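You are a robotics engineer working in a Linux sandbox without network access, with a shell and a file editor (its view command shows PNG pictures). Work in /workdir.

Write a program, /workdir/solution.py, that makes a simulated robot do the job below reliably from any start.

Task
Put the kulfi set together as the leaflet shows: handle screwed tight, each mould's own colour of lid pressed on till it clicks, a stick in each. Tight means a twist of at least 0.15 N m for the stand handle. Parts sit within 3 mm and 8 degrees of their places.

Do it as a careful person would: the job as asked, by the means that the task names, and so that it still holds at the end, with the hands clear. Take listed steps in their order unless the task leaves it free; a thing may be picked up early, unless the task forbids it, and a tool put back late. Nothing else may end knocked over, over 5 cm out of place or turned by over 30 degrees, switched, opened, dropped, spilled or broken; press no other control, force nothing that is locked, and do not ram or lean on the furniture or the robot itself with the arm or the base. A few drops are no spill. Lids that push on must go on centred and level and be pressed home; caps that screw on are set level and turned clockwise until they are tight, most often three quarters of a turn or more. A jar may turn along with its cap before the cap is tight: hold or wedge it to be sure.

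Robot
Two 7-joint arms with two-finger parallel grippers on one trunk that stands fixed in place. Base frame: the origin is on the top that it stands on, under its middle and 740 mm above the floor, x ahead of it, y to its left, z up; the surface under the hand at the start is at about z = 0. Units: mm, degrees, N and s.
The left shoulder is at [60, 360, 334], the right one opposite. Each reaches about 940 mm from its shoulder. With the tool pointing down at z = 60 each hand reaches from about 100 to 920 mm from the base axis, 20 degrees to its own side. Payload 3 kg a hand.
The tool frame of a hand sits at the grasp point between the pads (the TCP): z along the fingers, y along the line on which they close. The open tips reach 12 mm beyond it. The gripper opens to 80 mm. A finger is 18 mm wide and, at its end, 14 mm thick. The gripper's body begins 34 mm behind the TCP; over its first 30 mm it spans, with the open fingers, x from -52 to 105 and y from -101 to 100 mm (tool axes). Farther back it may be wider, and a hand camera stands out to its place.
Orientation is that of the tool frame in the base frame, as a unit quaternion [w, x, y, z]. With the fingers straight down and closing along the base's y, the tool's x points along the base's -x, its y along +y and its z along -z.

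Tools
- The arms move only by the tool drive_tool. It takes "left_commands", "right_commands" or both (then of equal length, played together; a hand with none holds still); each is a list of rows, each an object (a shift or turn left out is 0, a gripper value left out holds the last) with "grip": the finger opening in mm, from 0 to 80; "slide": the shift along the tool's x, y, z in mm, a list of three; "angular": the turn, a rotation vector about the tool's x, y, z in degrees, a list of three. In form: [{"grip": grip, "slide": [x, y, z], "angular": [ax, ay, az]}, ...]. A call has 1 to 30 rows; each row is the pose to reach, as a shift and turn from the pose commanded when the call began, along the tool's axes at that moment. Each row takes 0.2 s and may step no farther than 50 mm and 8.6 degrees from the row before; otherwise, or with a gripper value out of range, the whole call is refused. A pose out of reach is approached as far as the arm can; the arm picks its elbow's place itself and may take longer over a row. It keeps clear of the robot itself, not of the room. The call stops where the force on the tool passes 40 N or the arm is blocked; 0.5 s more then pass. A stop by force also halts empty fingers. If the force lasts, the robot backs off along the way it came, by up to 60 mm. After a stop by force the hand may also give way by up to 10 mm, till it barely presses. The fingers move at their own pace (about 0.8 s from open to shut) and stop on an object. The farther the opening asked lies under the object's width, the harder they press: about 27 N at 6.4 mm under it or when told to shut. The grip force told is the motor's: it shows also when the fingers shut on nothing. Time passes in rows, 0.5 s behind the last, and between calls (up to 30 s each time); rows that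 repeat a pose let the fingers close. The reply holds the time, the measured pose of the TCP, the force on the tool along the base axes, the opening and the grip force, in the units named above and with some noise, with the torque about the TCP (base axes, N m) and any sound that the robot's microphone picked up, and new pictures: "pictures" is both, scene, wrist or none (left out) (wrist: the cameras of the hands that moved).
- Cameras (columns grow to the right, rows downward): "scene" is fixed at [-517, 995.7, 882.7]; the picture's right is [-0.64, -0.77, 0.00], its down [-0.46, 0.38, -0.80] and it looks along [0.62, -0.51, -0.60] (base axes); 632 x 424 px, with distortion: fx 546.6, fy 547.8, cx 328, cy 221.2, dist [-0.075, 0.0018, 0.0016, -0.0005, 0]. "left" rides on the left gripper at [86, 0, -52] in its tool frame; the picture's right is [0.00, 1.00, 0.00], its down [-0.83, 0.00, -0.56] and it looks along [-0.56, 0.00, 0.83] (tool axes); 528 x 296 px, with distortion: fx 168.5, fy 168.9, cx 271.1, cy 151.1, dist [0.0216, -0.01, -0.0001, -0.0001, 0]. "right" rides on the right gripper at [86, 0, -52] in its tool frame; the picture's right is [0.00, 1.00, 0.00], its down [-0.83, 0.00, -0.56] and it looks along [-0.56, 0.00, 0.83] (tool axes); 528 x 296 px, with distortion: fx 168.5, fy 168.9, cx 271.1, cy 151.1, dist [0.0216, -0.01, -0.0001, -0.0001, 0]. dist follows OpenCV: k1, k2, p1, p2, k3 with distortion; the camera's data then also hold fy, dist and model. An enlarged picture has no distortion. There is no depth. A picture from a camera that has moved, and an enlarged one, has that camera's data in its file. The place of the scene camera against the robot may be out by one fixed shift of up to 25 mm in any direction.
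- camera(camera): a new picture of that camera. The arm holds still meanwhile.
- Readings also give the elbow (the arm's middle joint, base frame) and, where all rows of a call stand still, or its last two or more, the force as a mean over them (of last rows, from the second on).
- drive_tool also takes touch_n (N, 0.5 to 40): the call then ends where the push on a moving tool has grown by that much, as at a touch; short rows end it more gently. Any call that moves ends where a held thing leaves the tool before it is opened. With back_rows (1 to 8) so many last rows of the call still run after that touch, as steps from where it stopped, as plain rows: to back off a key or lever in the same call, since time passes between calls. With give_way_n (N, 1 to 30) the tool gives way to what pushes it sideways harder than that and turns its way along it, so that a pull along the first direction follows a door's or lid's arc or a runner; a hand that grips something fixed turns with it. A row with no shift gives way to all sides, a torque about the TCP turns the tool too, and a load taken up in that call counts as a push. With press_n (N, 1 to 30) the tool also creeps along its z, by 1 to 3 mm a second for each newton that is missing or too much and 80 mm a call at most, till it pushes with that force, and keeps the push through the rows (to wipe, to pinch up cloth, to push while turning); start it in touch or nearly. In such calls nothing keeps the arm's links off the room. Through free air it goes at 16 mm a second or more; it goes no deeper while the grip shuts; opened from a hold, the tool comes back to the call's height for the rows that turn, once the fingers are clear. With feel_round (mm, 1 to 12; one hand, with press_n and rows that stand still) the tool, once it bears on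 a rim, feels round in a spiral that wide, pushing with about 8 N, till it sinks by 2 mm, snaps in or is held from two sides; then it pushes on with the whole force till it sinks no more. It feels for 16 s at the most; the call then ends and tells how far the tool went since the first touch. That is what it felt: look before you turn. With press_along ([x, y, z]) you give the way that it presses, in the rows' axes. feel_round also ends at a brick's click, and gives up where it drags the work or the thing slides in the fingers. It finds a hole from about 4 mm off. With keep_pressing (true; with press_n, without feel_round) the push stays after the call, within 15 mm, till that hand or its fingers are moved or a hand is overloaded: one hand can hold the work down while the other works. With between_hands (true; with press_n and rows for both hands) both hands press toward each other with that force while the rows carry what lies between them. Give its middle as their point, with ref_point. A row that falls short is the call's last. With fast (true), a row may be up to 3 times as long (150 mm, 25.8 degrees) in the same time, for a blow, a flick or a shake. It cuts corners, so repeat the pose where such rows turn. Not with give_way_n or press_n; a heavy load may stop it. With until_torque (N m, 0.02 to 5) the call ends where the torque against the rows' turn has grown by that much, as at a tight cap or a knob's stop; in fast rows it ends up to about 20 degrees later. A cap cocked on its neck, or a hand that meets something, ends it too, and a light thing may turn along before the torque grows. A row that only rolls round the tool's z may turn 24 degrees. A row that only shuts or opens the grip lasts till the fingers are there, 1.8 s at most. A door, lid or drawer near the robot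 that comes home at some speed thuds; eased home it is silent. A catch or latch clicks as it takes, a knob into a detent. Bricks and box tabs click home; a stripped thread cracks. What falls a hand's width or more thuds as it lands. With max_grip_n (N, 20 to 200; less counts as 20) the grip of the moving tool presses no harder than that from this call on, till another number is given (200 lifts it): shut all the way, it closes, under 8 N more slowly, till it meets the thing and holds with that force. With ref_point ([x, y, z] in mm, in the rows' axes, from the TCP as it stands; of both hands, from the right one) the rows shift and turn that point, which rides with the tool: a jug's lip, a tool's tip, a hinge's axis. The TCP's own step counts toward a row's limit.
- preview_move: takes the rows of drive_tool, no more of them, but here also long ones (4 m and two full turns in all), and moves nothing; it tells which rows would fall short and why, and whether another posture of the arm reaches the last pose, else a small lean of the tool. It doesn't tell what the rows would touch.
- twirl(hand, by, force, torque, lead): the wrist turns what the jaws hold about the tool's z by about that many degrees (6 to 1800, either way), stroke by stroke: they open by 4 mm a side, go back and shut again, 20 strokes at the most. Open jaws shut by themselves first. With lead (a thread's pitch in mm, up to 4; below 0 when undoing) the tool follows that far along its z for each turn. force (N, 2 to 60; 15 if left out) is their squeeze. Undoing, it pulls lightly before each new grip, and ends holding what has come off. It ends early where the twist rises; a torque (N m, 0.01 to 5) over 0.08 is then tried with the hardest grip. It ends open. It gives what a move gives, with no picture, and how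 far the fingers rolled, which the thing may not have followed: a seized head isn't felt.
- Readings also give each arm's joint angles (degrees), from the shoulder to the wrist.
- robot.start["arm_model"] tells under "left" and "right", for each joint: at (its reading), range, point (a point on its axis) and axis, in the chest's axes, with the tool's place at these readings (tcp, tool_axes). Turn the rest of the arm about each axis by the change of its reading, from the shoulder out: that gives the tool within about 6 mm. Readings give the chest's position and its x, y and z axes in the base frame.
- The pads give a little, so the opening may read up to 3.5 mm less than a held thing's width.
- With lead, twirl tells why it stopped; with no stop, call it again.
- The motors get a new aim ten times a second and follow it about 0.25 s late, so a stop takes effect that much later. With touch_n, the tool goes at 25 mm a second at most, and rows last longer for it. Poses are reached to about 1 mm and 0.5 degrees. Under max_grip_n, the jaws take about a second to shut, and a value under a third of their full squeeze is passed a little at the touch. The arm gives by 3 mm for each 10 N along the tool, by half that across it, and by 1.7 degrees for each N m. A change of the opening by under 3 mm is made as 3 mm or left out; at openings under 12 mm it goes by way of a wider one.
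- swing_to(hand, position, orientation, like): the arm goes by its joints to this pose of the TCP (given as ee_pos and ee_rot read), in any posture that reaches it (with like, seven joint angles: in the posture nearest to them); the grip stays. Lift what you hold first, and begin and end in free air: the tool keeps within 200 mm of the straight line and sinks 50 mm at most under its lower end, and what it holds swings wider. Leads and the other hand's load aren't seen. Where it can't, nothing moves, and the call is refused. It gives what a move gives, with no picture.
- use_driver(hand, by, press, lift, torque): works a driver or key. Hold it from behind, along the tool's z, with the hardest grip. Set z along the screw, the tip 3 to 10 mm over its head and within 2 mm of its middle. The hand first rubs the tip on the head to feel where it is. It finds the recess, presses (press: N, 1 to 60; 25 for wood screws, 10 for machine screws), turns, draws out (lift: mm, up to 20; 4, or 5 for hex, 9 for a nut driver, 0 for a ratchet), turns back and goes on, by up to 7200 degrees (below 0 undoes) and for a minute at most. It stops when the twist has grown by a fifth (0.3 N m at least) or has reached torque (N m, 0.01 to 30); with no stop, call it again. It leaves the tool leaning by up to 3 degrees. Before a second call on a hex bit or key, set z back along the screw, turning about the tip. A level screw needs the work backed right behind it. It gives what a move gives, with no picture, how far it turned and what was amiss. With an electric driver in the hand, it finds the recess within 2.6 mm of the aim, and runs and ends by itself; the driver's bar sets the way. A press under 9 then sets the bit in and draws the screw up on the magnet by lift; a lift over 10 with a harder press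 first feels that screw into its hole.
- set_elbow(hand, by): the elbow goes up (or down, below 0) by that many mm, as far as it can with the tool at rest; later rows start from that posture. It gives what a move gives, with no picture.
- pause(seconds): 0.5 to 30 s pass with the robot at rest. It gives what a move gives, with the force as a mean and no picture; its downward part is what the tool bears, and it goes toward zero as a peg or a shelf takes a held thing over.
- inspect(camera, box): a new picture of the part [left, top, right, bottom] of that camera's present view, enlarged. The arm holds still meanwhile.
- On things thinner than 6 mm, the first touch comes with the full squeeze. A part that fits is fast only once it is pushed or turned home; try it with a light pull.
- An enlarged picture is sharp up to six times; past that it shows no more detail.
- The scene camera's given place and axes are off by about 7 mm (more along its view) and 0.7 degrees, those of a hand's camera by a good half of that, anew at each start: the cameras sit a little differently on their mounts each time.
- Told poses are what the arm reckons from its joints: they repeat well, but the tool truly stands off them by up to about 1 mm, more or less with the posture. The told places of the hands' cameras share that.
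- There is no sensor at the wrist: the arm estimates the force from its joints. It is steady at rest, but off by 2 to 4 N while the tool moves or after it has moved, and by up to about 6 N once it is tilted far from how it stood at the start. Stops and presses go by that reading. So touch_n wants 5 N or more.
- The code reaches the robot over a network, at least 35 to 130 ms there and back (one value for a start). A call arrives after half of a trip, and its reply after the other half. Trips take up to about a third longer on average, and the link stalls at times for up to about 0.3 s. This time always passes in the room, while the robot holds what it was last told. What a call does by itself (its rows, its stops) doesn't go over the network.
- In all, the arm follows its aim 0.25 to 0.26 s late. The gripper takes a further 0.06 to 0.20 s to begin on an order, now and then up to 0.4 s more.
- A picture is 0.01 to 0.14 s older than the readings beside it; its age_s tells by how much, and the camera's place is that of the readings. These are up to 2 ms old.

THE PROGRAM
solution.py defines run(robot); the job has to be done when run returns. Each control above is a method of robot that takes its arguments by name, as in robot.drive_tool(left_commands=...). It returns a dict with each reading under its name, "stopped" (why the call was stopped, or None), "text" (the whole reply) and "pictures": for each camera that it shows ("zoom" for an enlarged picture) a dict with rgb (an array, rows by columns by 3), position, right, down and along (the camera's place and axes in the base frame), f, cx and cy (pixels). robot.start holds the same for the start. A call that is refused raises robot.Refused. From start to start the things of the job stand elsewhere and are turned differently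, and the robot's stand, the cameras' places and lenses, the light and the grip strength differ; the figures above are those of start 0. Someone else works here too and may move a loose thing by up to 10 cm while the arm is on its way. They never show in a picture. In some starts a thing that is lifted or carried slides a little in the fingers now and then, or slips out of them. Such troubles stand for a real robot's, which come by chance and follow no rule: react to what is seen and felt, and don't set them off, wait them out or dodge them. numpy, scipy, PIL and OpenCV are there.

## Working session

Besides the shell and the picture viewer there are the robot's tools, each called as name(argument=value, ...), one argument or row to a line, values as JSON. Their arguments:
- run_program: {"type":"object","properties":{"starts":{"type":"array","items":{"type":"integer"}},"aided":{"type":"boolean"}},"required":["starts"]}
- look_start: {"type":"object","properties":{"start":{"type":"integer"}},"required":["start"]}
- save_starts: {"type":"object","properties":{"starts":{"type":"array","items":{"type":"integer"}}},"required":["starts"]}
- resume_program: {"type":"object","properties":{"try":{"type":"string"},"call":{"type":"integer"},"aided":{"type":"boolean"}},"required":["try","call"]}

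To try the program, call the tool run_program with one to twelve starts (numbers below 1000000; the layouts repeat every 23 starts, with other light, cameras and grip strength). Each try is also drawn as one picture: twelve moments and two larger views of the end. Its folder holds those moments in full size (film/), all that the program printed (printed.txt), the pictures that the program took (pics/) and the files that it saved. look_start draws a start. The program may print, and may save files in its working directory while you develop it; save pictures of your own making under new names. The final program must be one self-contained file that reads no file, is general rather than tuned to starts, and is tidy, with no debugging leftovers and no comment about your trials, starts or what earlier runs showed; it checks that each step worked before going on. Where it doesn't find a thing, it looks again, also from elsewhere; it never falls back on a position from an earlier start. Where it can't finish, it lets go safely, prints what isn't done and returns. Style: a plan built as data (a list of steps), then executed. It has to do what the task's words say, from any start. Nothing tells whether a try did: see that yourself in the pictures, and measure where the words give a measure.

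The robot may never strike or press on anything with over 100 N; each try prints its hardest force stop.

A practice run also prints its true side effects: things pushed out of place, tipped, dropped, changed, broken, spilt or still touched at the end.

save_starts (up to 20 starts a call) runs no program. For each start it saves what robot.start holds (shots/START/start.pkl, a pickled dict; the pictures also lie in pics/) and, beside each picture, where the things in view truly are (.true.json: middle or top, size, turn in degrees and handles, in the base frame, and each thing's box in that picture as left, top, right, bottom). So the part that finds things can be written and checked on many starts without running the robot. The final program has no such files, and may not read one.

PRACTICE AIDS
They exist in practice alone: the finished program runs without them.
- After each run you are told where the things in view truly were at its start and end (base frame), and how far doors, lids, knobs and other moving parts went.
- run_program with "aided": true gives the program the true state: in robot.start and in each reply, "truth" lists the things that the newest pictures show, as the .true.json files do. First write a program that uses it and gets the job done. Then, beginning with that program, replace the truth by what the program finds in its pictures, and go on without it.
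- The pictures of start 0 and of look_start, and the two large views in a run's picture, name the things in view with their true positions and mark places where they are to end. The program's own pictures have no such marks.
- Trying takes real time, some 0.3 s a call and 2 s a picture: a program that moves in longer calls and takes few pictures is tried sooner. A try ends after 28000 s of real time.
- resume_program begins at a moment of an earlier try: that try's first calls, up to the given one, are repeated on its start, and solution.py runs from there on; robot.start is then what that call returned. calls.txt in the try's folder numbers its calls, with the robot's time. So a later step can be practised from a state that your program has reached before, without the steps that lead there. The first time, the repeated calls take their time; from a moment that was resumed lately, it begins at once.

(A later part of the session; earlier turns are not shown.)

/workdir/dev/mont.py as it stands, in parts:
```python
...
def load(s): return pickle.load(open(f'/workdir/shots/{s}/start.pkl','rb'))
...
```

View /workdir/v/m0.png

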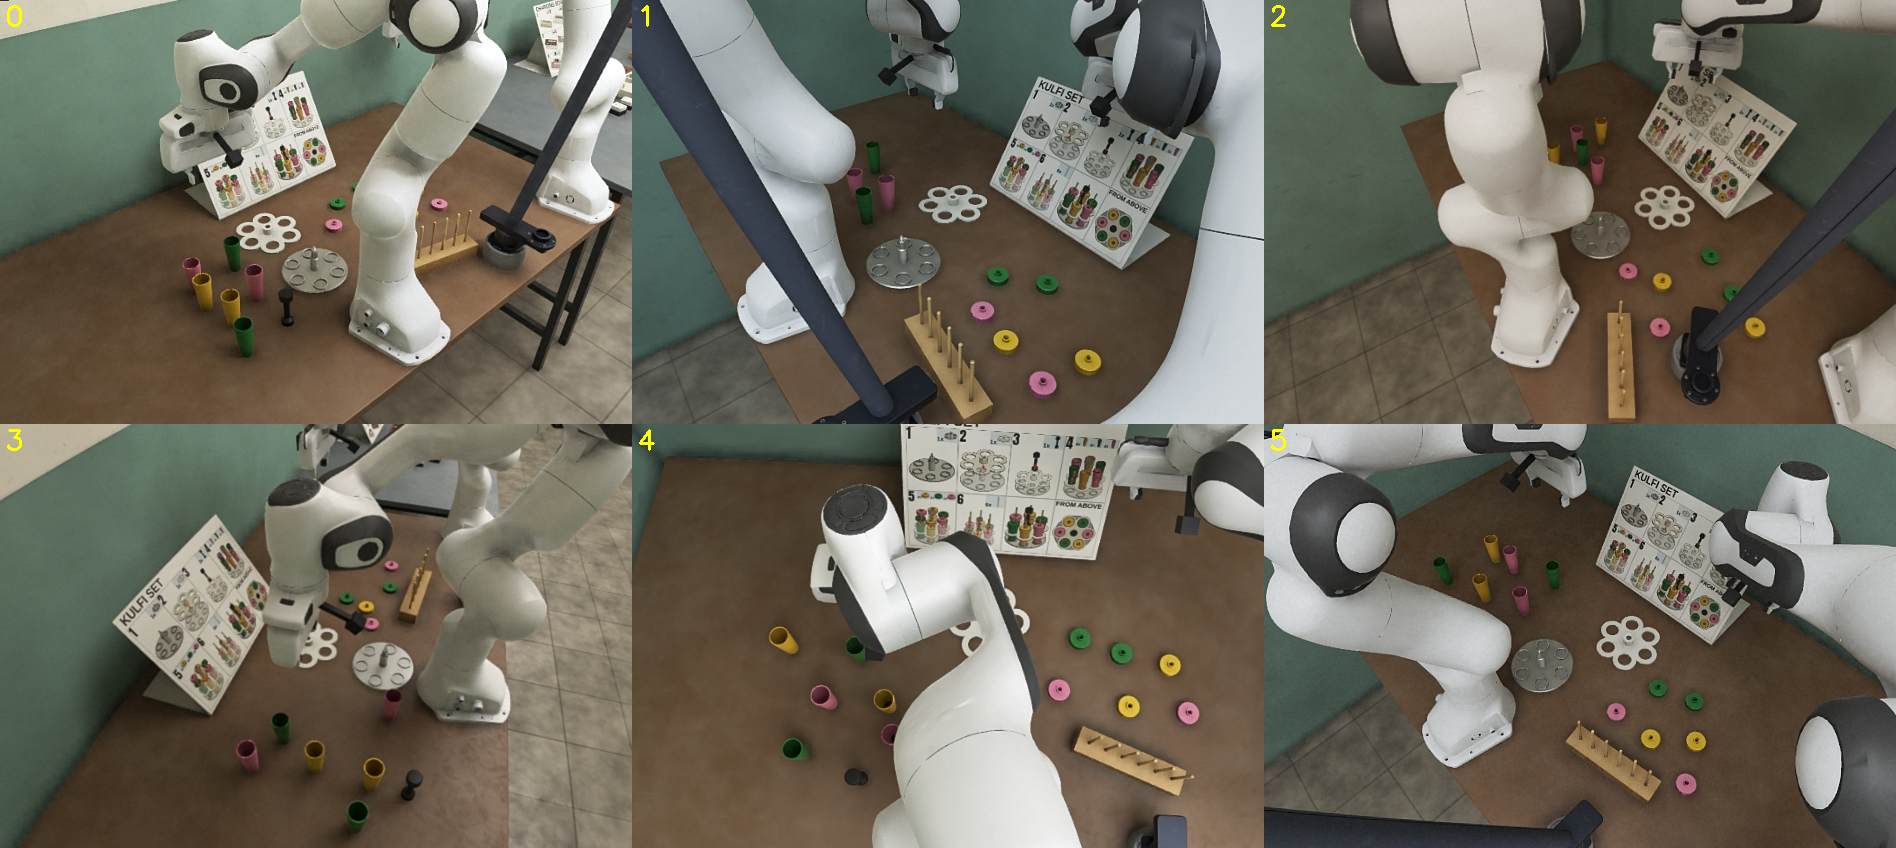

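View /workdir/v/m1.png

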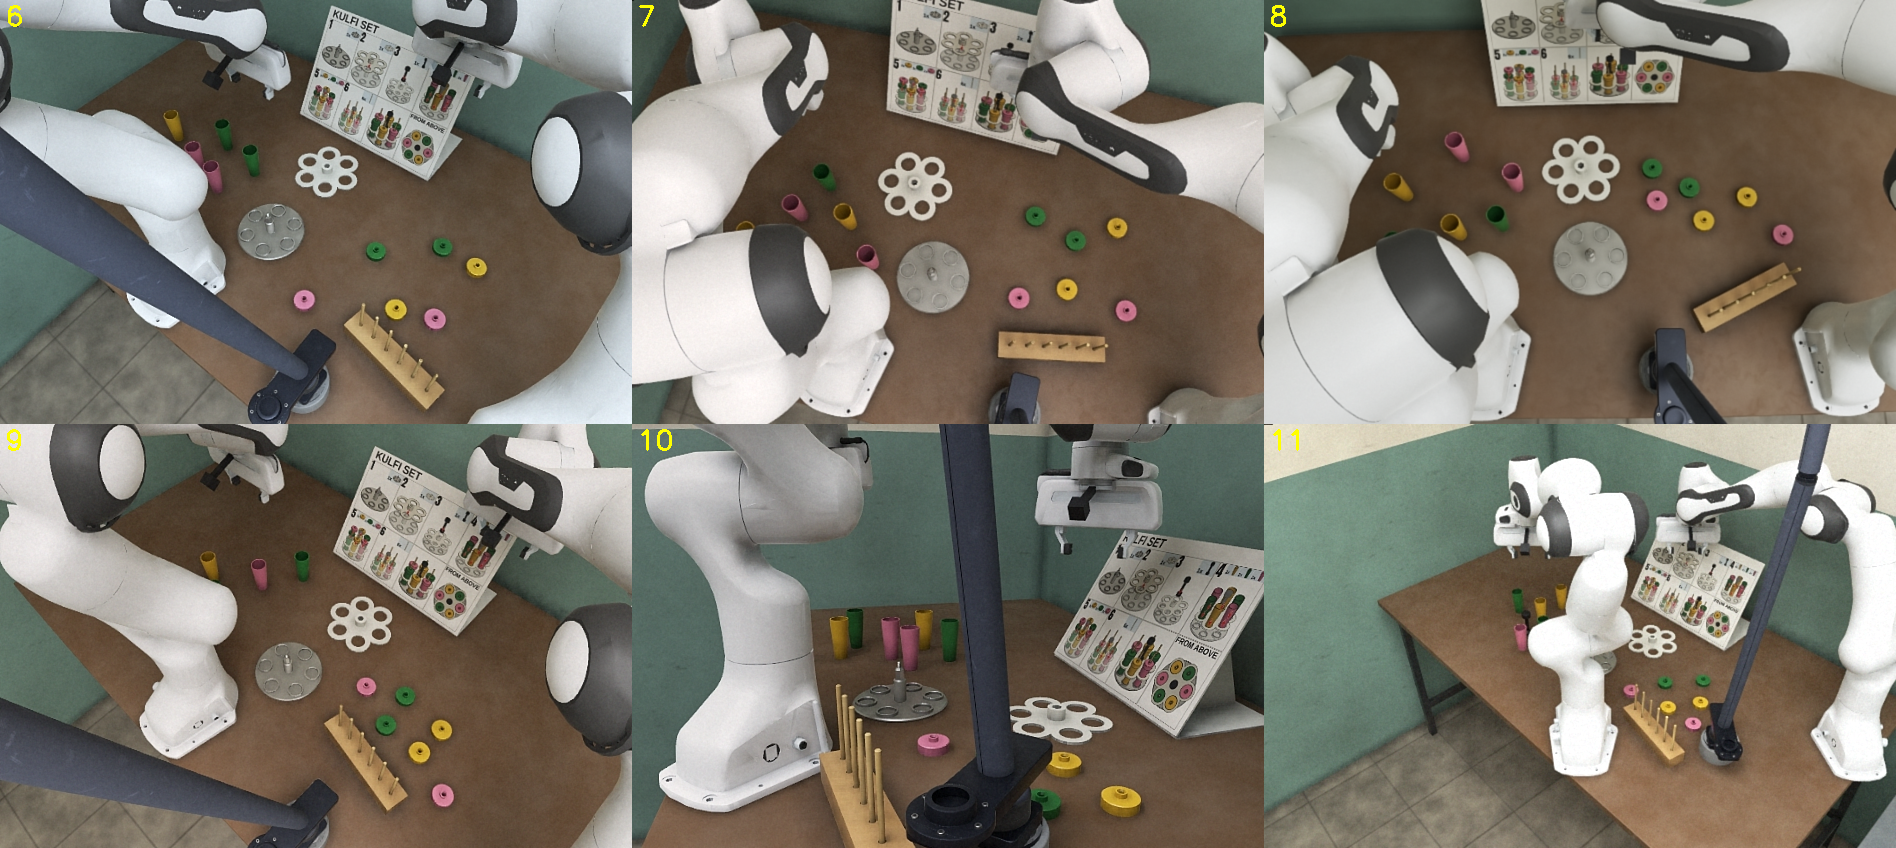

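View /workdir/v/m2.png

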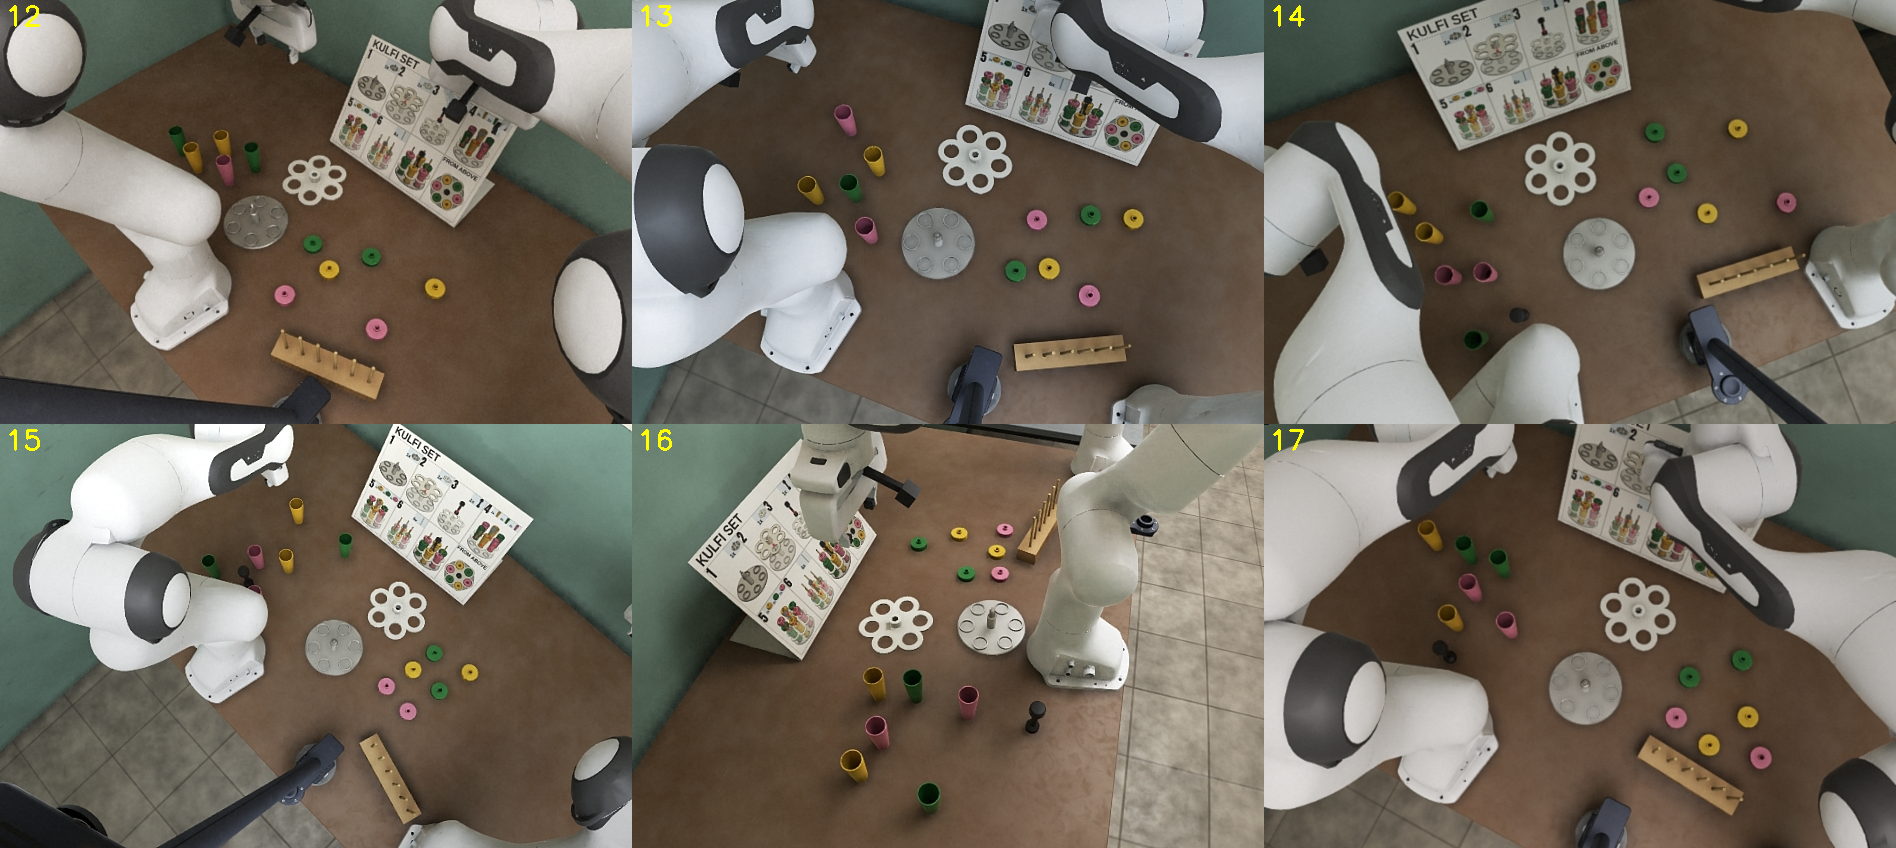

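View /workdir/v/m3.png

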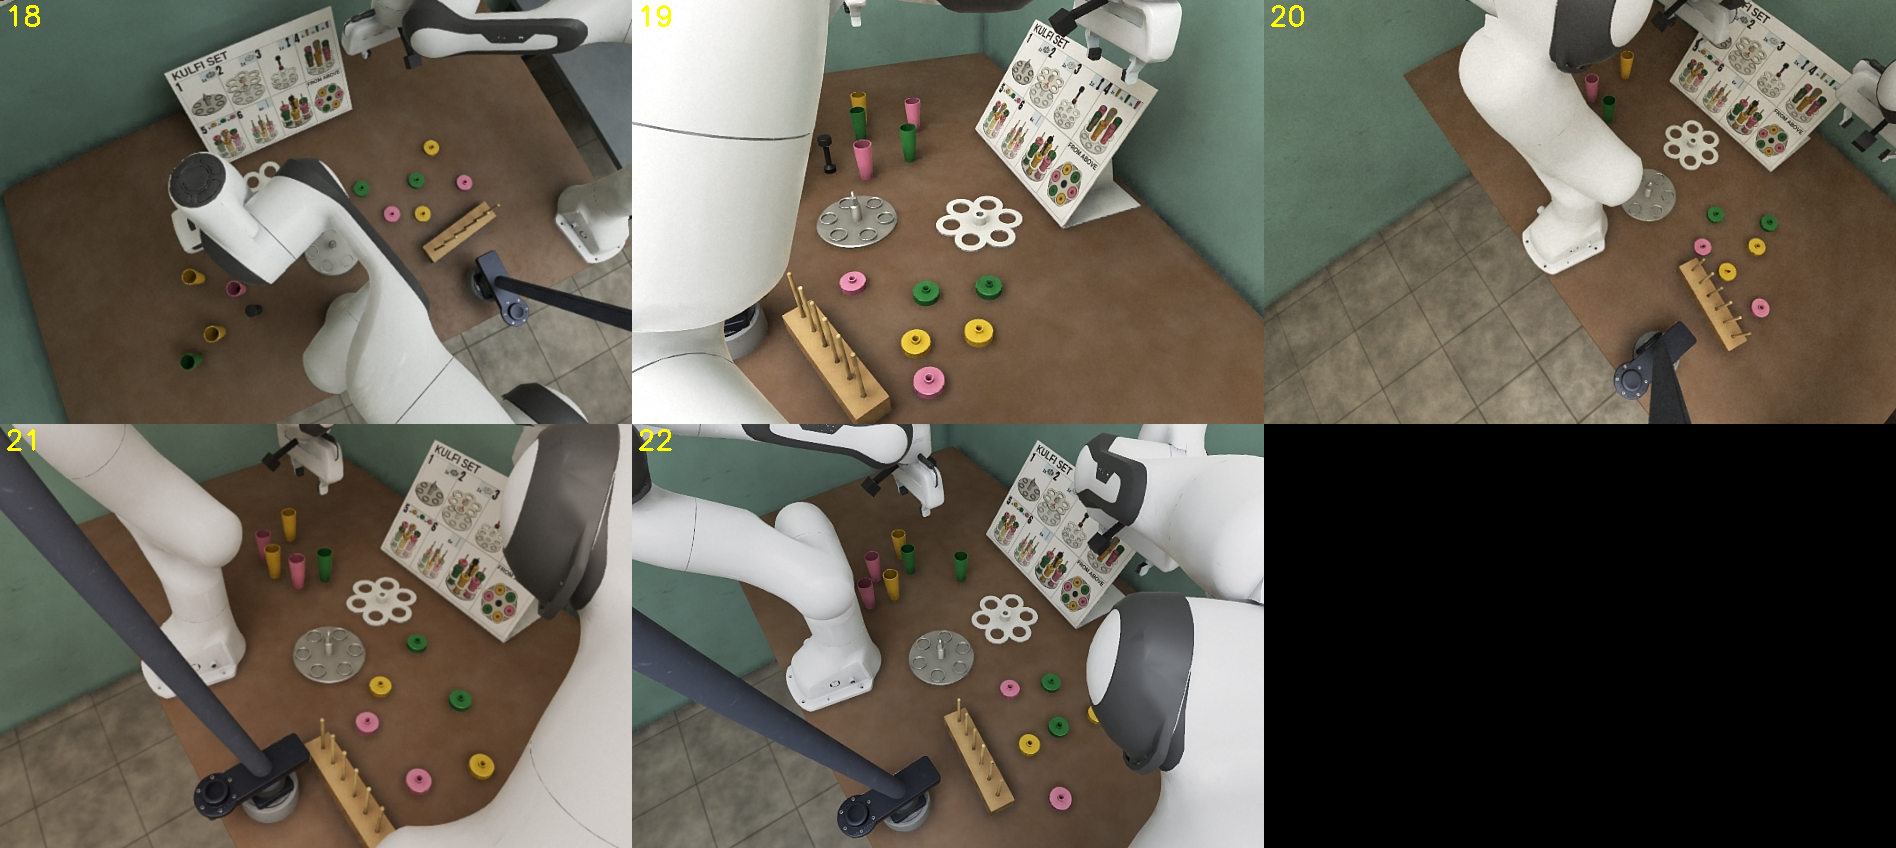

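```bash
cd /workdir; cat > dev/ranges.py <<'E'
import json, collections, numpy as np
R=collections.defaultdict(list)
for s in range(23):
    T={}
    for c in ('scene','left','right'):
        for t in json.load(open(f'shots/{s}/pics/000_{c}.true.json'))['things']:
            T[(t['name'],tuple(t['centre']))]=t
    for (n,c),t in T.items(): R[n].append(list(c)+[t['yaw']])
    o=''
    for n in ('kulfi stand base','mould holder','stand handle'):
        o+=' '+n.split()[-1]+str([(t['centre'][:2],t['yaw']) for (m,c),t in T.items() if m==n])
    st=sorted([c[:2] for (m,c),t in T.items() if m=='bamboo stick'],key=lambda c:c[1])
    print(s,o,st[:1],st[-1:],len(st))
for n,v in R.items():
    v=np.array(v); print(n,len(v),v.min(0),v.max(0))
E
python3 dev/ranges.py
cat > solution.py <<'E'
import numpy as np
from PIL import Image
def run(robot):
    print(robot.start.get('truth'))
    r=robot.inspect(camera='scene',box=[340,10,540,180])
    print({k:v for k,v in r['pictures']['zoom'].items() if k!='rgb'}, r['pictures']['zoom']['rgb'].shape)
    print(r['text'])
    for b in ([355,30,460,100],[420,50,525,120],[340,80,445,150],[400,110,505,180],[180,180,285,250],[305,160,410,230],[180,90,285,160],[220,230,325,300],[160,110,230,180]):
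        r=robot.inspect(camera='scene',box=b)
        print(b,r['pictures']['zoom']['rgb'].shape,r['time_s'])
E
```

```text
0  base[([261.0, 387.0], -85.0)] holder[([452.0, 387.0], -84.0)] handle[([171.0, 535.0], -50.0)] [(75.0, 65.0)] [(106.0, 197.0)] 5
1  base[([237.0, 322.0], -124.0)] holder[([455.0, 429.0], -89.0)] handle[] [(126.0, -32.0)] [(155.0, 135.0)] 6
2  base[([288.0, 269.0], -131.0)] holder[([426.0, 115.0], -128.0)] handle[([459.0, 514.0], -102.0)] [(-130.0, 131.0)] [(36.0, 169.0)] 6
3  base[([224.0, 332.0], -98.0)] holder[([432.0, 311.0], -78.0)] handle[([112.0, 646.0], -57.0)] [(169.0, -37.0)] [(187.0, 133.0)] 6
4  base[([238.0, 339.0], -108.0)] holder[([438.0, 338.0], -85.0)] handle[([98.0, 567.0], -83.0)] [(141.0, -29.0)] [(198.0, 131.0)] 6
5  base[([237.0, 359.0], -72.0)] holder[([443.0, 253.0], -87.0)] handle[] [(192.0, -30.0)] [(165.0, 138.0)] 6
6  base[([233.0, 279.0], -98.0)] holder[([459.0, 285.0], -89.0)] handle[] [(119.0, -192.0)] [(153.0, -25.0)] 6
7  base[([229.0, 226.0], -89.0)] holder[([423.0, 321.0], -88.0)] handle[] [(158.0, -130.0)] [(126.0, 37.0)] 6
8  base[([228.0, 145.0], -86.0)] holder[([429.0, 165.0], -83.0)] handle[] [(177.0, -243.0)] [(103.0, -90.0)] 6
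9  base[([233.0, 271.0], -59.0)] holder[([451.0, 235.0], -86.0)] handle[] [(159.0, -83.0)] [(199.0, 82.0)] 6
10  base[([280.0, 317.0], -105.0)] holder[([351.0, 70.0], -137.0)] handle[([332.0, 607.0], -103.0)] [(-62.0, 84.0)] [(38.0, 221.0)] 6
11  base[([356.0, 348.0], -126.0)] holder[([459.0, 152.0], -120.0)] handle[([490.0, 568.0], -154.0)] [(-31.0, 127.0)] [(112.0, 219.0)] 6
12  base[([263.0, 397.0], -83.0)] holder[([456.0, 383.0], -89.0)] handle[] [(149.0, -50.0)] [(90.0, 109.0)] 6
13  base[([252.0, 170.0], -70.0)] holder[([464.0, 162.0], -88.0)] handle[] [(161.0, -230.0)] [(90.0, -75.0)] 6
14  base[([251.0, 143.0], -80.0)] holder[([460.0, 160.0], -78.0)] handle[([181.0, 340.0], -103.0)] [(99.0, -223.0)] [(108.0, -53.0)] 6
15  base[([248.0, 185.0], -104.0)] holder[([448.0, 136.0], -83.0)] handle[([211.0, 489.0], -103.0)] [(79.0, -231.0)] [(89.0, -199.0)] 2
16  base[([220.0, 337.0], -102.0)] holder[([434.0, 390.0], -95.0)] handle[([82.0, 556.0], -118.0)] [(150.0, -80.0)] [(183.0, 87.0)] 6
17  base[([253.0, 158.0], -77.0)] holder[([454.0, 127.0], -83.0)] handle[([184.0, 452.0], -115.0)] [(173.0, -194.0)] [(191.0, -25.0)] 6
18  base[([259.0, 328.0], -99.0)] holder[([471.0, 421.0], -81.0)] handle[([188.0, 578.0], -68.0)] [(167.0, -78.0)] [(135.0, 89.0)] 6
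19  base[([229.0, 209.0], -78.0)] holder[([456.0, 126.0], -69.0)] handle[([201.0, 410.0], -118.0)] [(172.0, -189.0)] [(110.0, -31.0)] 6
20  base[([253.0, 318.0], -105.0)] holder[([461.0, 360.0], -78.0)] handle[] [(159.0, -78.0)] [(193.0, 89.0)] 6
21  base[([262.0, 204.0], -89.0)] holder[([460.0, 270.0], -83.0)] handle[] [(105.0, -162.0)] [(116.0, 8.0)] 6
22  base[([246.0, 252.0], -72.0)] holder[([446.0, 260.0], -88.0)] handle[] [(152.0, -92.0)] [(179.0, 76.0)] 6
kulfi stand base 23 [ 220.  143.   37. -131.] [356. 397.  37. -59.]
mould holder 23 [ 351.   70.   11. -137.] [471. 429.  11. -69.]
kulfi mould 126 [ 138.  305.   43. -168.] [710. 774.  43. -51.]
bamboo stick 133 [-130. -243.   67. -167.] [199. 221.  67. -64.]
stand handle 12 [  82.  340.   44. -154.] [490. 646.  44. -50.]
mould lid 51 [ 138. -161.   10. -148.] [451. 247.  10. -52.]
```

run_program(
  starts=[19],
  aided=true,
)

```text
start 19: the program crashed; ended at 0 s after 2 calls; force stops 0; side effects: none; picture: runs/004_start19/film.png
truly, at the start (base frame, mm): kulfi stand base middle [229.0, 209.0, 37.0], turned -78.0 degrees; mould holder middle [456.0, 126.0, 11.0], turned -69.0 degrees; kulfi mould middle [275.0, 355.0, 43.0], turned -89.0 degrees; bamboo stick middle [110.0, -31.0, 67.0], turned -69.0 degrees; kulfi mould middle [385.0, 394.0, 43.0], turned -83.0 degrees; bamboo stick middle [123.0, -63.0, 67.0], turned -69.0 degrees; kulfi mould middle [156.0, 515.0, 43.0], turned -114.0 degrees; bamboo stick middle [135.0, -94.0, 67.0], turned -69.0 degrees; kulfi mould middle [429.0, 522.0, 43.0], turned -64.0 degrees; bamboo stick middle [148.0, -126.0, 67.0], turned -69.0 degrees; kulfi mould middle [292.0, 518.0, 43.0], turned -64.0 degrees; bamboo stick middle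 [160.0, -158.0, 67.0], turned -69.0 degrees; kulfi mould middle [308.0, 603.0, 43.0], turned -97.0 degrees; bamboo stick middle [172.0, -189.0, 67.0], turned -69.0 degrees; stand handle middle [201.0, 410.0, 44.0], turned -118.0 degrees; mould lid middle [194.0, 41.0, 10.0], turned -90.0 degrees
truly, at the end (base frame, mm): kulfi stand base middle [229.0, 209.0, 37.0], turned -78.0 degrees; mould holder middle [456.0, 126.0, 11.0], turned -69.0 degrees; kulfi mould middle [275.0, 355.0, 43.0], turned -89.0 degrees; bamboo stick middle [110.0, -31.0, 67.0], turned -69.0 degrees; kulfi mould middle [385.0, 394.0, 43.0], turned -83.0 degrees; bamboo stick middle [123.0, -63.0, 67.0], turned -69.0 degrees; kulfi mould middle [156.0, 515.0, 43.0], turned -114.0 degrees; bamboo stick middle [135.0, -94.0, 67.0], turned -69.0 degrees; kulfi mould middle [429.0, 522.0, 43.0], turned -64.0 degrees; bamboo stick middle [148.0, -126.0, 67.0], turned -69.0 degrees; kulfi mould middle [292.0, 518.0, 43.0], turned -64.0 degrees; bamboo stick middle [160.0, -158.0, 67.0], turned -69.0 degrees; kulfi mould middle [308.0, 603.0, 43.0], turned -97.0 degrees; bamboo stick middle [172.0, -189.0, 67.0], turned -69.0 degrees; stand handle middle [201.0, 410.0, 44.0], turned -118.0 degrees; mould lid middle [194.0, 41.0, 10.0], turned -90.0 degrees
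mboo stick', 'centre': [110.0, -31.0, 67.0], 'size': [6.0, 6.0, 125.0], 'yaw': -69.0, 'tilt': 0, 'foot_top_z': [4.0, 129.0]}, {'name': 'kulfi mould', 'centre': [385.0, 394.0, 43.0], 'size': [38.0, 38.0, 85.0], 'yaw': -83.0, 'tilt': 0, 'foot_top_z': [0.0, 85.0]}, {'name': 'bamboo stick', 'centre': [123.0, -63.0, 67.0], 'size': [6.0, 6.0, 125.0], 'yaw': -69.0, 'tilt': 0, 'foot_top_z': [4.0, 129.0]}, {'name': 'kulfi mould', 'centre': [156.0, 515.0, 43.0], 'size': [38.0, 38.0, 85.0], 'yaw': -114.0, 'tilt': 0, 'foot_top_z': [0.0, 85.0]}, {'name': 'bamboo stick', 'centre': [135.0, -94.0, 67.0], 'size': [6.0, 6.0, 125.0], 'yaw': -69.0, 'tilt': 0, 'foot_top_z': [4.0, 129.0]}, {'name': 'kulfi mould', 'centre': [429.0, 522.0, 43.0], 'size': [38.0, 38.0, 85.0], 'yaw': -64.0, 'tilt': 0, 'foot_top_z': [0.0, 85.0]}, {'name': 'bamboo stick', 'centre': [148.0, -126.0, 67.0], 'size': [6.0, 6.0, 125.0], 'yaw': -69.0, 'tilt': 0, 'foot_top_z': [4.0, 129.0]}, {'name': 'kulfi mould', 'centre': [292.0, 518.0, 43.0], 'size': [38.0, 38.0, 85.0], 'yaw': -64.0, 'tilt': 0, 'foot_top_z': [0.0, 85.0]}, {'name': 'bamboo stick', 'centre': [160.0, -158.0, 67.0], 'size': [6.0, 6.0, 125.0], 'yaw': -69.0, 'tilt': 0, 'foot_top_z': [4.0, 129.0]}, {'name': 'kulfi mould', 'centre': [308.0, 603.0, 43.0], 'size': [38.0, 38.0, 85.0], 'yaw': -97.0, 'tilt': 0, 'foot_top_z': [0.0, 85.0]}, {'name': 'bamboo stick', 'centre': [172.0, -189.0, 67.0], 'size': [6.0, 6.0, 125.0], 'yaw': -69.0, 'tilt': 0, 'foot_top_z': [4.0, 129.0]}, {'name': 'stand handle', 'centre': [201.0, 410.0, 44.0], 'size': [30.0, 30.0, 88.0], 'yaw': -118.0, 'tilt': 0, 'foot_top_z': [0.0, 88.0]}, {'name': 'mould lid', 'centre': [194.0, 41.0, 10.0], 'size': [45.0, 45.0, 19.0], 'yaw': -90.0, 'tilt': 0, 'foot_top_z': [0.0, 19.0]}]
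{'position': array([ 181.3, -552.4,  611.9]), 'right': array([ 0.951 , -0.3093,  0.    ]), 'down': array([-0.1987, -0.611 , -0.7663]), 'along': array([ 0.237 ,  0.7287, -0.6425]), 'f': 1119.8, 'cx': 40.6, 'cy': 519.1, 'age_s': 0.049} (421, 632, 3)
2.38 times; it has an f, cx and cy of its own
Traceback (most recent call last):
  File "solution.py", line 10, in run
    print(b,r['pictures']['zoom']['rgb'].shape,r['time_s'])
                                               ~^^^^^^^^^^
KeyError: 'time_s'
```

```bash
cd /workdir; cat > solution.py <<'E'
import numpy as np
from PIL import Image
def run(robot):
    for b in ([355,20,460,110],[420,50,525,120],[340,80,445,150],[385,120,490,220],[180,180,285,250],[305,180,410,255],[180,90,285,160],[220,240,325,310],[160,120,230,185],[140,260,260,424]):
        r=robot.inspect(camera='scene',box=b)
        print(b,r['pictures']['zoom']['rgb'].shape,r['text'])
E
ls -R runs/004_start19; cat runs/004_start19/calls.txt
```

```text
runs/004_start19:
calls.txt
film
film.png
pics
printed.txt
solution.py

runs/004_start19/film:
00_0s.png
01_0s.png
02_0s.png
03_0s.png
04_0s.png
05_0s.png
06_0s.png
07_0s.png
08_0s.png
09_0s.png
10_0s.png
11_0s.png

runs/004_start19/pics:
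000_left.json
000_left.png
000_right.json
000_right.png
000_scene.json
000_scene.png
001_zoom.json
001_zoom.png
002_zoom.json
002_zoom.png
1 0.1 s inspect
2 0.2 s inspect
```

run_program(
  starts=[19],
  aided=true,
)

```text
start 19: the program ran to its end; ended at 1 s after 10 calls; force stops 0; side effects: none; picture: runs/005_start19/film.png
truly, at the start (base frame, mm): kulfi stand base middle [229.0, 209.0, 37.0], turned -78.0 degrees; mould holder middle [456.0, 126.0, 11.0], turned -69.0 degrees; kulfi mould middle [275.0, 355.0, 43.0], turned -89.0 degrees; bamboo stick middle [110.0, -31.0, 67.0], turned -69.0 degrees; kulfi mould middle [385.0, 394.0, 43.0], turned -83.0 degrees; bamboo stick middle [123.0, -63.0, 67.0], turned -69.0 degrees; kulfi mould middle [156.0, 515.0, 43.0], turned -114.0 degrees; bamboo stick middle [135.0, -94.0, 67.0], turned -69.0 degrees; kulfi mould middle [429.0, 522.0, 43.0], turned -64.0 degrees; bamboo stick middle [148.0, -126.0, 67.0], turned -69.0 degrees; kulfi mould middle [292.0, 518.0, 43.0], turned -64.0 degrees; bamboo stick middle [160.0, -158.0, 67.0], turned -69.0 degrees; kulfi mould middle [308.0, 603.0, 43.0], turned -97.0 degrees; bamboo stick middle [172.0, -189.0, 67.0], turned -69.0 degrees; stand handle middle [201.0, 410.0, 44.0], turned -118.0 degrees; mould lid middle [194.0, 41.0, 10.0], turned -90.0 degrees
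truly, at the end (base frame, mm): kulfi stand base middle [229.0, 209.0, 37.0], turned -78.0 degrees; mould holder middle [456.0, 126.0, 11.0], turned -69.0 degrees; kulfi mould middle [275.0, 355.0, 43.0], turned -89.0 degrees; bamboo stick middle [110.0, -31.0, 67.0], turned -69.0 degrees; kulfi mould middle [385.0, 394.0, 43.0], turned -83.0 degrees; bamboo stick middle [123.0, -63.0, 67.0], turned -69.0 degrees; kulfi mould middle [156.0, 515.0, 43.0], turned -114.0 degrees; bamboo stick middle [135.0, -94.0, 67.0], turned -69.0 degrees; kulfi mould middle [429.0, 522.0, 43.0], turned -64.0 degrees; bamboo stick middle [148.0, -126.0, 67.0], turned -69.0 degrees; kulfi mould middle [292.0, 518.0, 43.0], turned -64.0 degrees; bamboo stick middle [160.0, -158.0, 67.0], turned -69.0 degrees; kulfi mould middle [308.0, 603.0, 43.0], turned -97.0 degrees; bamboo stick middle [172.0, -189.0, 67.0], turned -69.0 degrees; stand handle middle [201.0, 410.0, 44.0], turned -118.0 degrees; mould lid middle [194.0, 41.0, 10.0], turned -90.0 degrees
[355, 20, 460, 110] (421, 632, 3) 4.49 times; it has an f, cx and cy of its own
[420, 50, 525, 120] (421, 632, 3) 5.71 times; it has an f, cx and cy of its own
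[340, 80, 445, 150] (421, 632, 3) 5.88 times; it has an f, cx and cy of its own
[385, 120, 490, 220] (421, 632, 3) 4.16 times; it has an f, cx and cy of its own
[180, 180, 285, 250] (421, 632, 3) 5.96 times; it has an f, cx and cy of its own
[305, 180, 410, 255] (421, 632, 3) 5.61 times; it has an f, cx and cy of its own
[180, 90, 285, 160] (421, 632, 3) 5.88 times; it has an f, cx and cy of its own
[220, 240, 325, 310] (421, 632, 3) 5.99 times; it has an f, cx and cy of its own
[160, 120, 230, 185] (421, 632, 3) 6.36 times; it has an f, cx and cy of its own
[140, 260, 260, 424] (421, 632, 3) 2.50 times; it has an f, cx and cy of its own
```

```bash
cd /workdir; cat > dev/grid.py <<'E'
import sys, cv2, numpy as np
# grid.py out cols scale files...
out,cols,sc=sys.argv[1],int(sys.argv[2]),float(sys.argv[3]); fs=sys.argv[4:]
ims=[]
for f in fs:
    im=cv2.imread(f); im=cv2.resize(im,None,fx=sc,fy=sc,interpolation=cv2.INTER_CUBIC if sc>1 else cv2.INTER_AREA)
    cv2.putText(im,f.split('/')[-1][:-4],(3,14),0,0.45,(0,255,255),1); ims.append(im)
h=max(i.shape[0] for i in ims); w=max(i.shape[1] for i in ims)
rows=-(-len(ims)//cols); M=np.zeros((rows*h,cols*w,3),np.uint8)
for k,i in enumerate(ims): M[k//cols*h:k//cols*h+i.shape[0],k%cols*w:k%cols*w+i.shape[1]]=i
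cv2.imwrite(out,M)
E
python3 dev/grid.py v/a.png 2 1.3 runs/005_start19/pics/00[1-4]_zoom.png;  python3 dev/grid.py v/b.png 3 1 runs/005_start19/pics/00[5-9]_zoom.png runs/005_start19/pics/010_zoom.png
```

```text
(no output)
```

View /workdir/v/a.png

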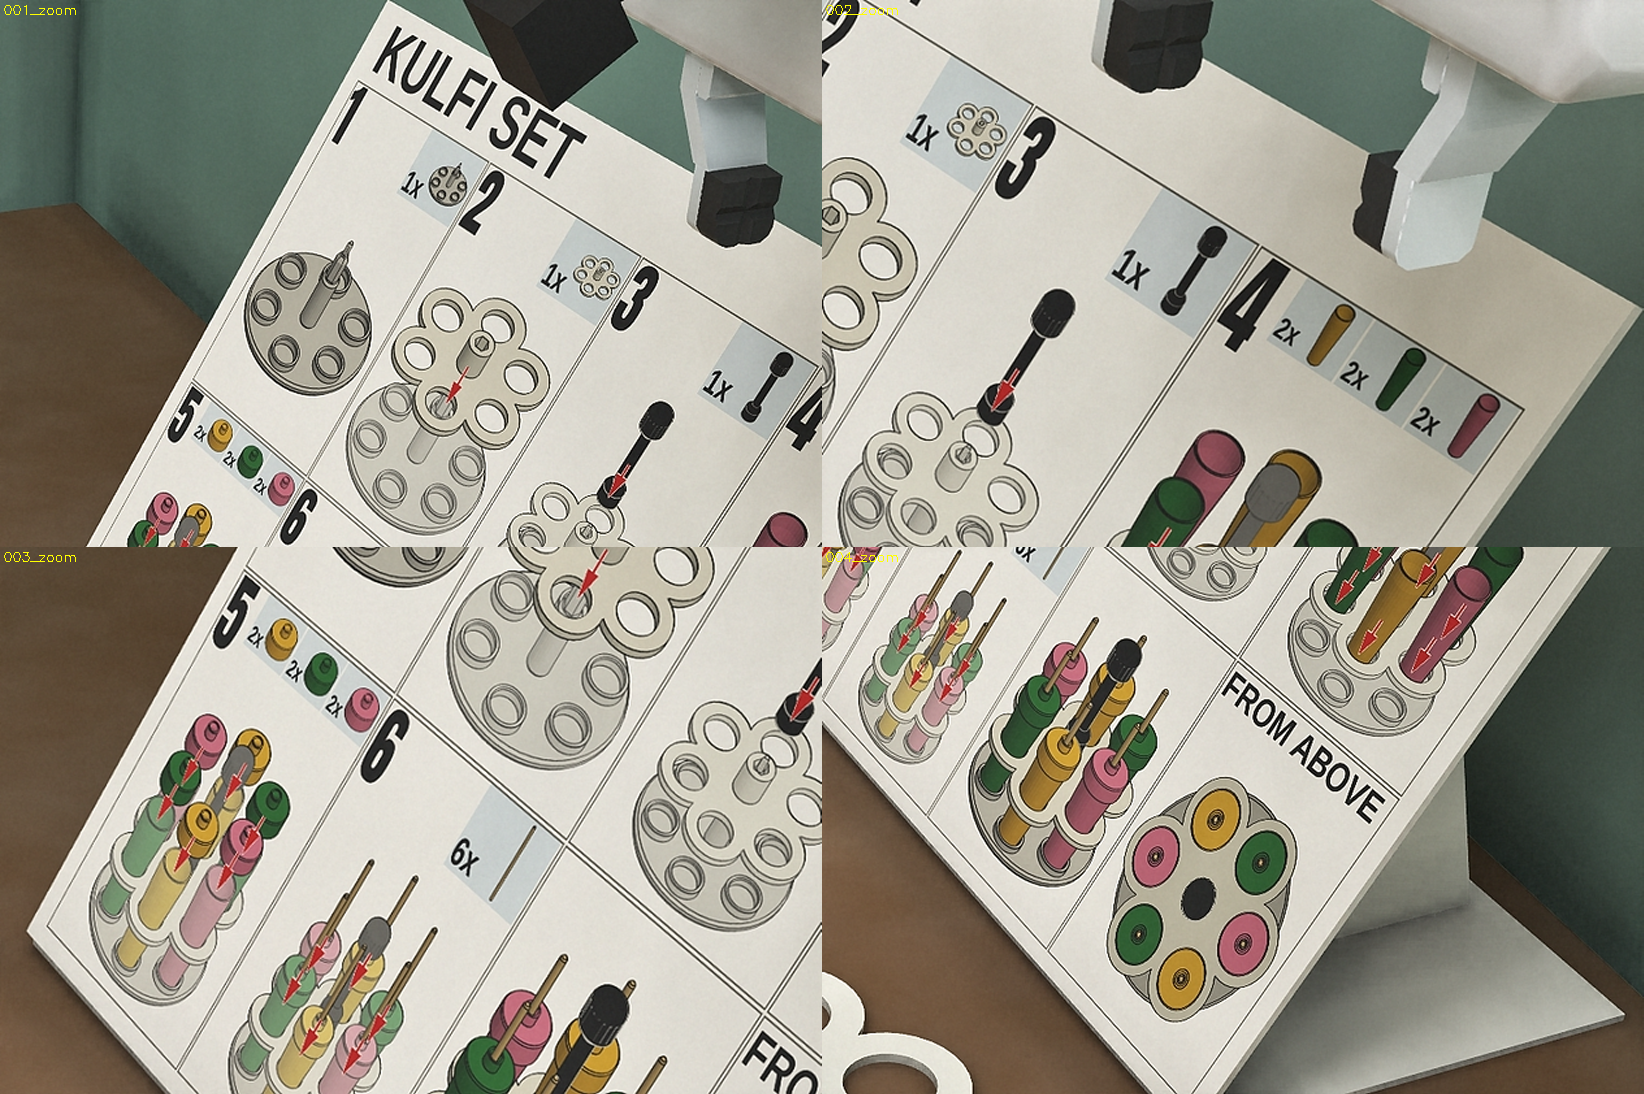

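View /workdir/v/b.png

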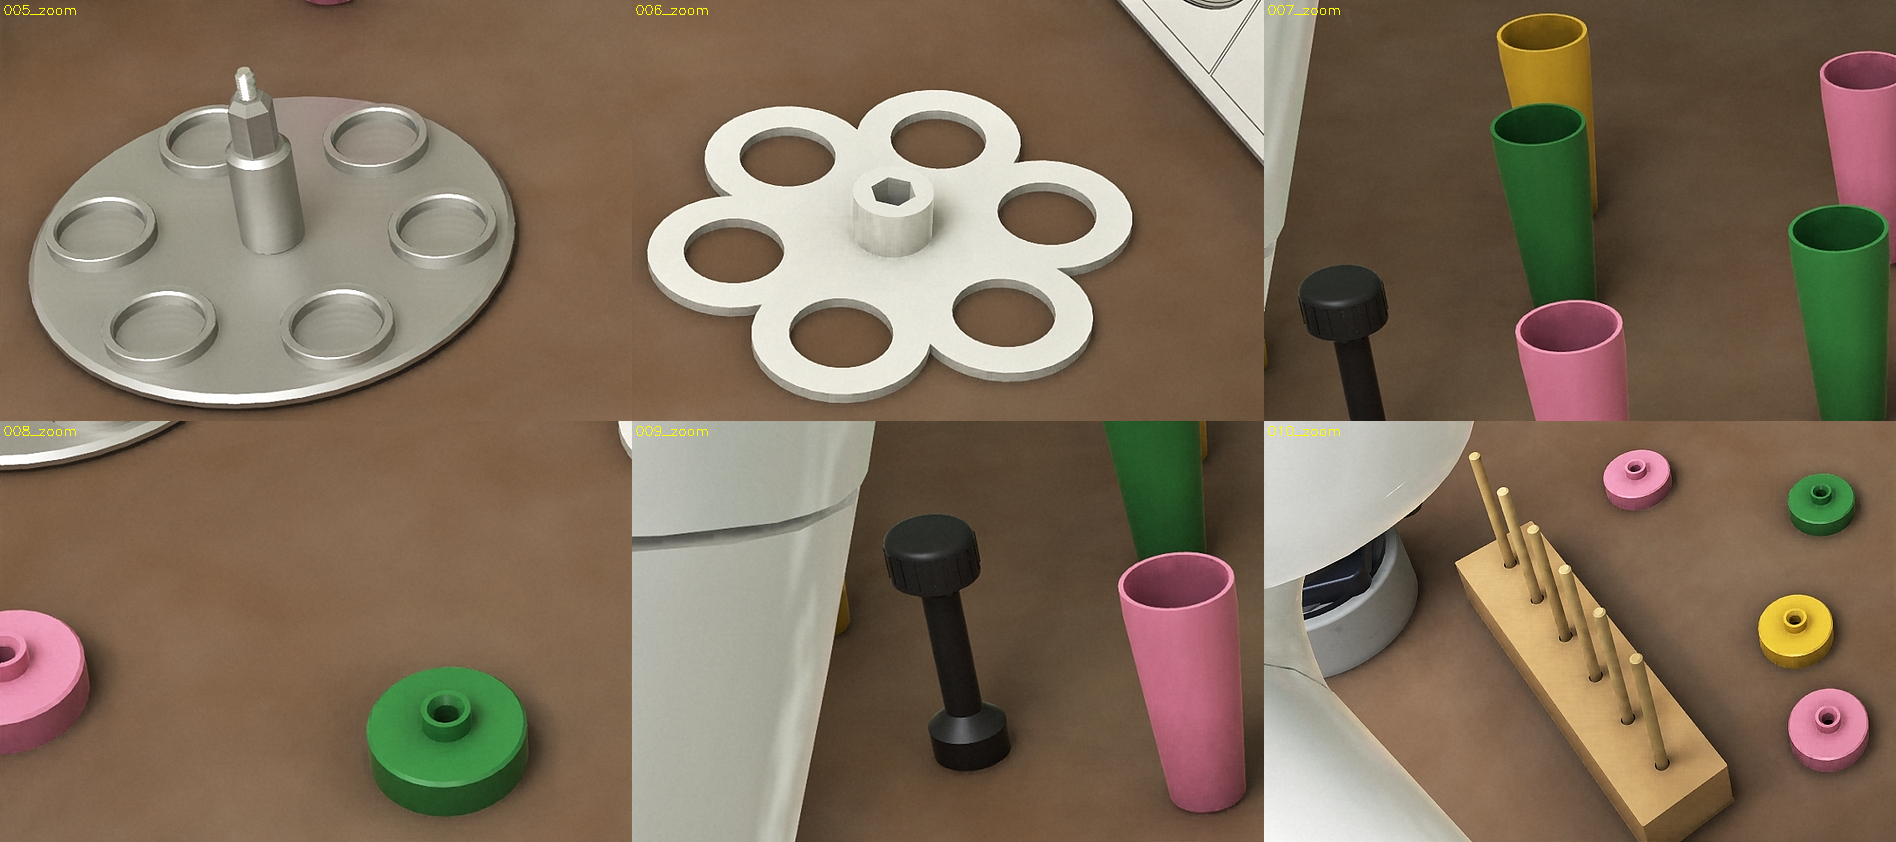

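```bash
cd /workdir; cat > dev/lib0.py <<'E'
import numpy as np, cv2, pickle, time
from scipy.spatial.transform import Rotation as Rot
np.set_printoptions(precision=2,suppress=True,linewidth=200)
def q2R(q): return Rot.from_quat([q[1],q[2],q[3],q[0]]).as_matrix()
def R2q(R):
    x,y,z,w=Rot.from_matrix(R).as_quat(); return [float(w),float(x),float(y),float(z)]
def Rz(a): return Rot.from_euler('z',a,degrees=True).as_matrix()
def Ry(a): return Rot.from_euler('y',a,degrees=True).as_matrix()
DOWN=np.diag([-1.,1,-1])
def ori(yaw,tilt=0): return Rz(yaw)@DOWN@Ry(tilt)
class Arm:
    def __init__(s,robot,name):
        s.r=robot; s.n=name; s.take(robot.start)
    def take(s,r):
        s.last=r
        n=s.n; s.p=np.array(r[n+'_ee_pos'],float); s.R=q2R(r[n+'_ee_rot']); s.q=np.array(r[n+'_joint angles']); s.F=np.array(r[n+'_force']); s.gap=r[n+'_finger_gap']; s.T=np.array(r[n+'_wrist_torque'])
        return r
    def rows(s,p,R,step=40,astep=8,grip=None):
        d=s.R.T@(np.array(p,float)-s.p); w=Rot.from_matrix(s.R.T@R).as_rotvec(degrees=True)
        n=int(max(1,np.ceil(np.linalg.norm(d)/step),np.ceil(np.linalg.norm(w)/astep)))
        rows=[dict(slide=(d*k/n).tolist(),angular=(w*k/n).tolist()) for k in range(1,n+1)]
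        if grip is not None:
            for r in rows: r['grip']=grip
        return rows
    def drive(s,rows,**kw): return s.take(s.r.drive_tool(**{s.n+'_commands':rows},**kw))
    def move(s,p,R=None,step=40,astep=8,grip=None,say=False,**kw):
        R=s.R if R is None else R
        while True:
            rows=s.rows(p,R,step,astep,grip); r=s.drive(rows[:30],**kw)
            if len(rows)<=30 or r['stopped']: break
        if say or r['stopped']: s.say(p,R)
        return r
    def say(s,p=None,R=None):
        e='' if p is None else f'err {s.p-np.array(p)} {Rot.from_matrix(s.R@R.T).as_rotvec(degrees=True)}'
        extra=[l for l in s.last['text'].split('\n') if not l.startswith(('time_s','left_','right_','chest'))]
        print(f"t={s.last['time_s']:.1f} {s.n} p={s.p} {e} F={s.F} T={s.T} gap={s.gap} gf={s.last[s.n+'_grasp_force']} q={np.round(s.q)} stop={s.last['stopped']} {extra}")
    def grip(s,g,**kw): return s.drive([dict(grip=g)],**kw)
    def swing(s,p,R,like=None):
        kw={} if like is None else dict(like=[float(x) for x in like])
        return s.take(s.r.swing_to(hand=s.n,position=[float(x) for x in p],orientation=R2q(R),**kw))
def project(pic,P):
    v=np.atleast_2d(P)-pic['position']; z=v@pic['along']; x=v@pic['right']/z; y=v@pic['down']/z
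    if 'dist' in pic:
        k1,k2,p1,p2,k3=pic['dist']; r2=x*x+y*y; g=1+k1*r2+k2*r2**2+k3*r2**3
        x,y=x*g+2*p1*x*y+p2*(r2+2*x*x),y*g+p1*(r2+2*y*y)+2*p2*x*y
    return np.stack([pic['f']*x+pic['cx'],pic.get('fy',pic['f'])*y+pic['cy']],1)
def zoom_on(robot,cam,pic,P,rad):
    P=np.array(P,float); c=project(pic,P)[0]; h=pic['f']*rad/((P-pic['position'])@pic['along'])
    H,W=pic['rgb'].shape[:2]
    b=[max(0,c[0]-h),max(0,c[1]-h),min(W,c[0]+h),min(H,c[1]+h)]
    return robot.inspect(camera=cam,box=[int(round(x)) for x in b])['pictures']['zoom']
E
cat > dev/e1.py <<'E'
def run(robot):
    L=Arm(robot,'left'); Rr=Arm(robot,'right')
    t=time.time()
    Rr.move([500,-300,350],ori(0),say=True)
    L.move([400,150,200],ori(0),say=True)
    L.move([400,150,200],ori(0),say=True)
    L.move([400,150,200],ori(0),say=True)
    L.move([400.5,150,200],ori(0),say=True)
    L.move([400.5,150.3,200],ori(0),say=True)
    sc=robot.start['pictures']['scene']
    zoom_on(robot,'scene',sc,[400,150,260],110)
    L.move([400,150,200],ori(-107),say=True)
    zoom_on(robot,'scene',sc,[400,150,260],110)
    L.move([350,0,120],ori(-107),say=True)
    zoom_on(robot,'scene',sc,[350,0,160],80)
    L.move([350,0,120],ori(-17),say=True)
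    zoom_on(robot,'scene',sc,[350,0,160],80)
    print(time.time()-t)
    for p,R in (([229,209,60],ori(0)),([201,410,80],ori(0)),([275,355,80],ori(0)),([275,355,80],ori(0,30)),([275,355,80],ori(0,-30)),([0,0,200],ori(-90)),([100,-300,200],ori(-90))):
        d=L.R.T@(np.array(p,float)-L.p); w=Rot.from_matrix(L.R.T@R).as_rotvec(degrees=True)
        r=robot.preview_move(left_commands=[dict(slide=d.tolist(),angular=w.tolist())])
        print(p,{k:v for k,v in r.items()})
    print(time.time()-t)
    r=robot.camera(camera='left'); print(r.keys(), r['text'])
    z=robot.inspect(camera='left',box=[150,150,390,290])['pictures']['zoom']; print({k:v for k,v in z.items() if k!='rgb'},z['rgb'].shape)
    print(time.time()-t)
E
cat dev/lib0.py dev/e1.py > solution.py
```

```text
(no output)
```

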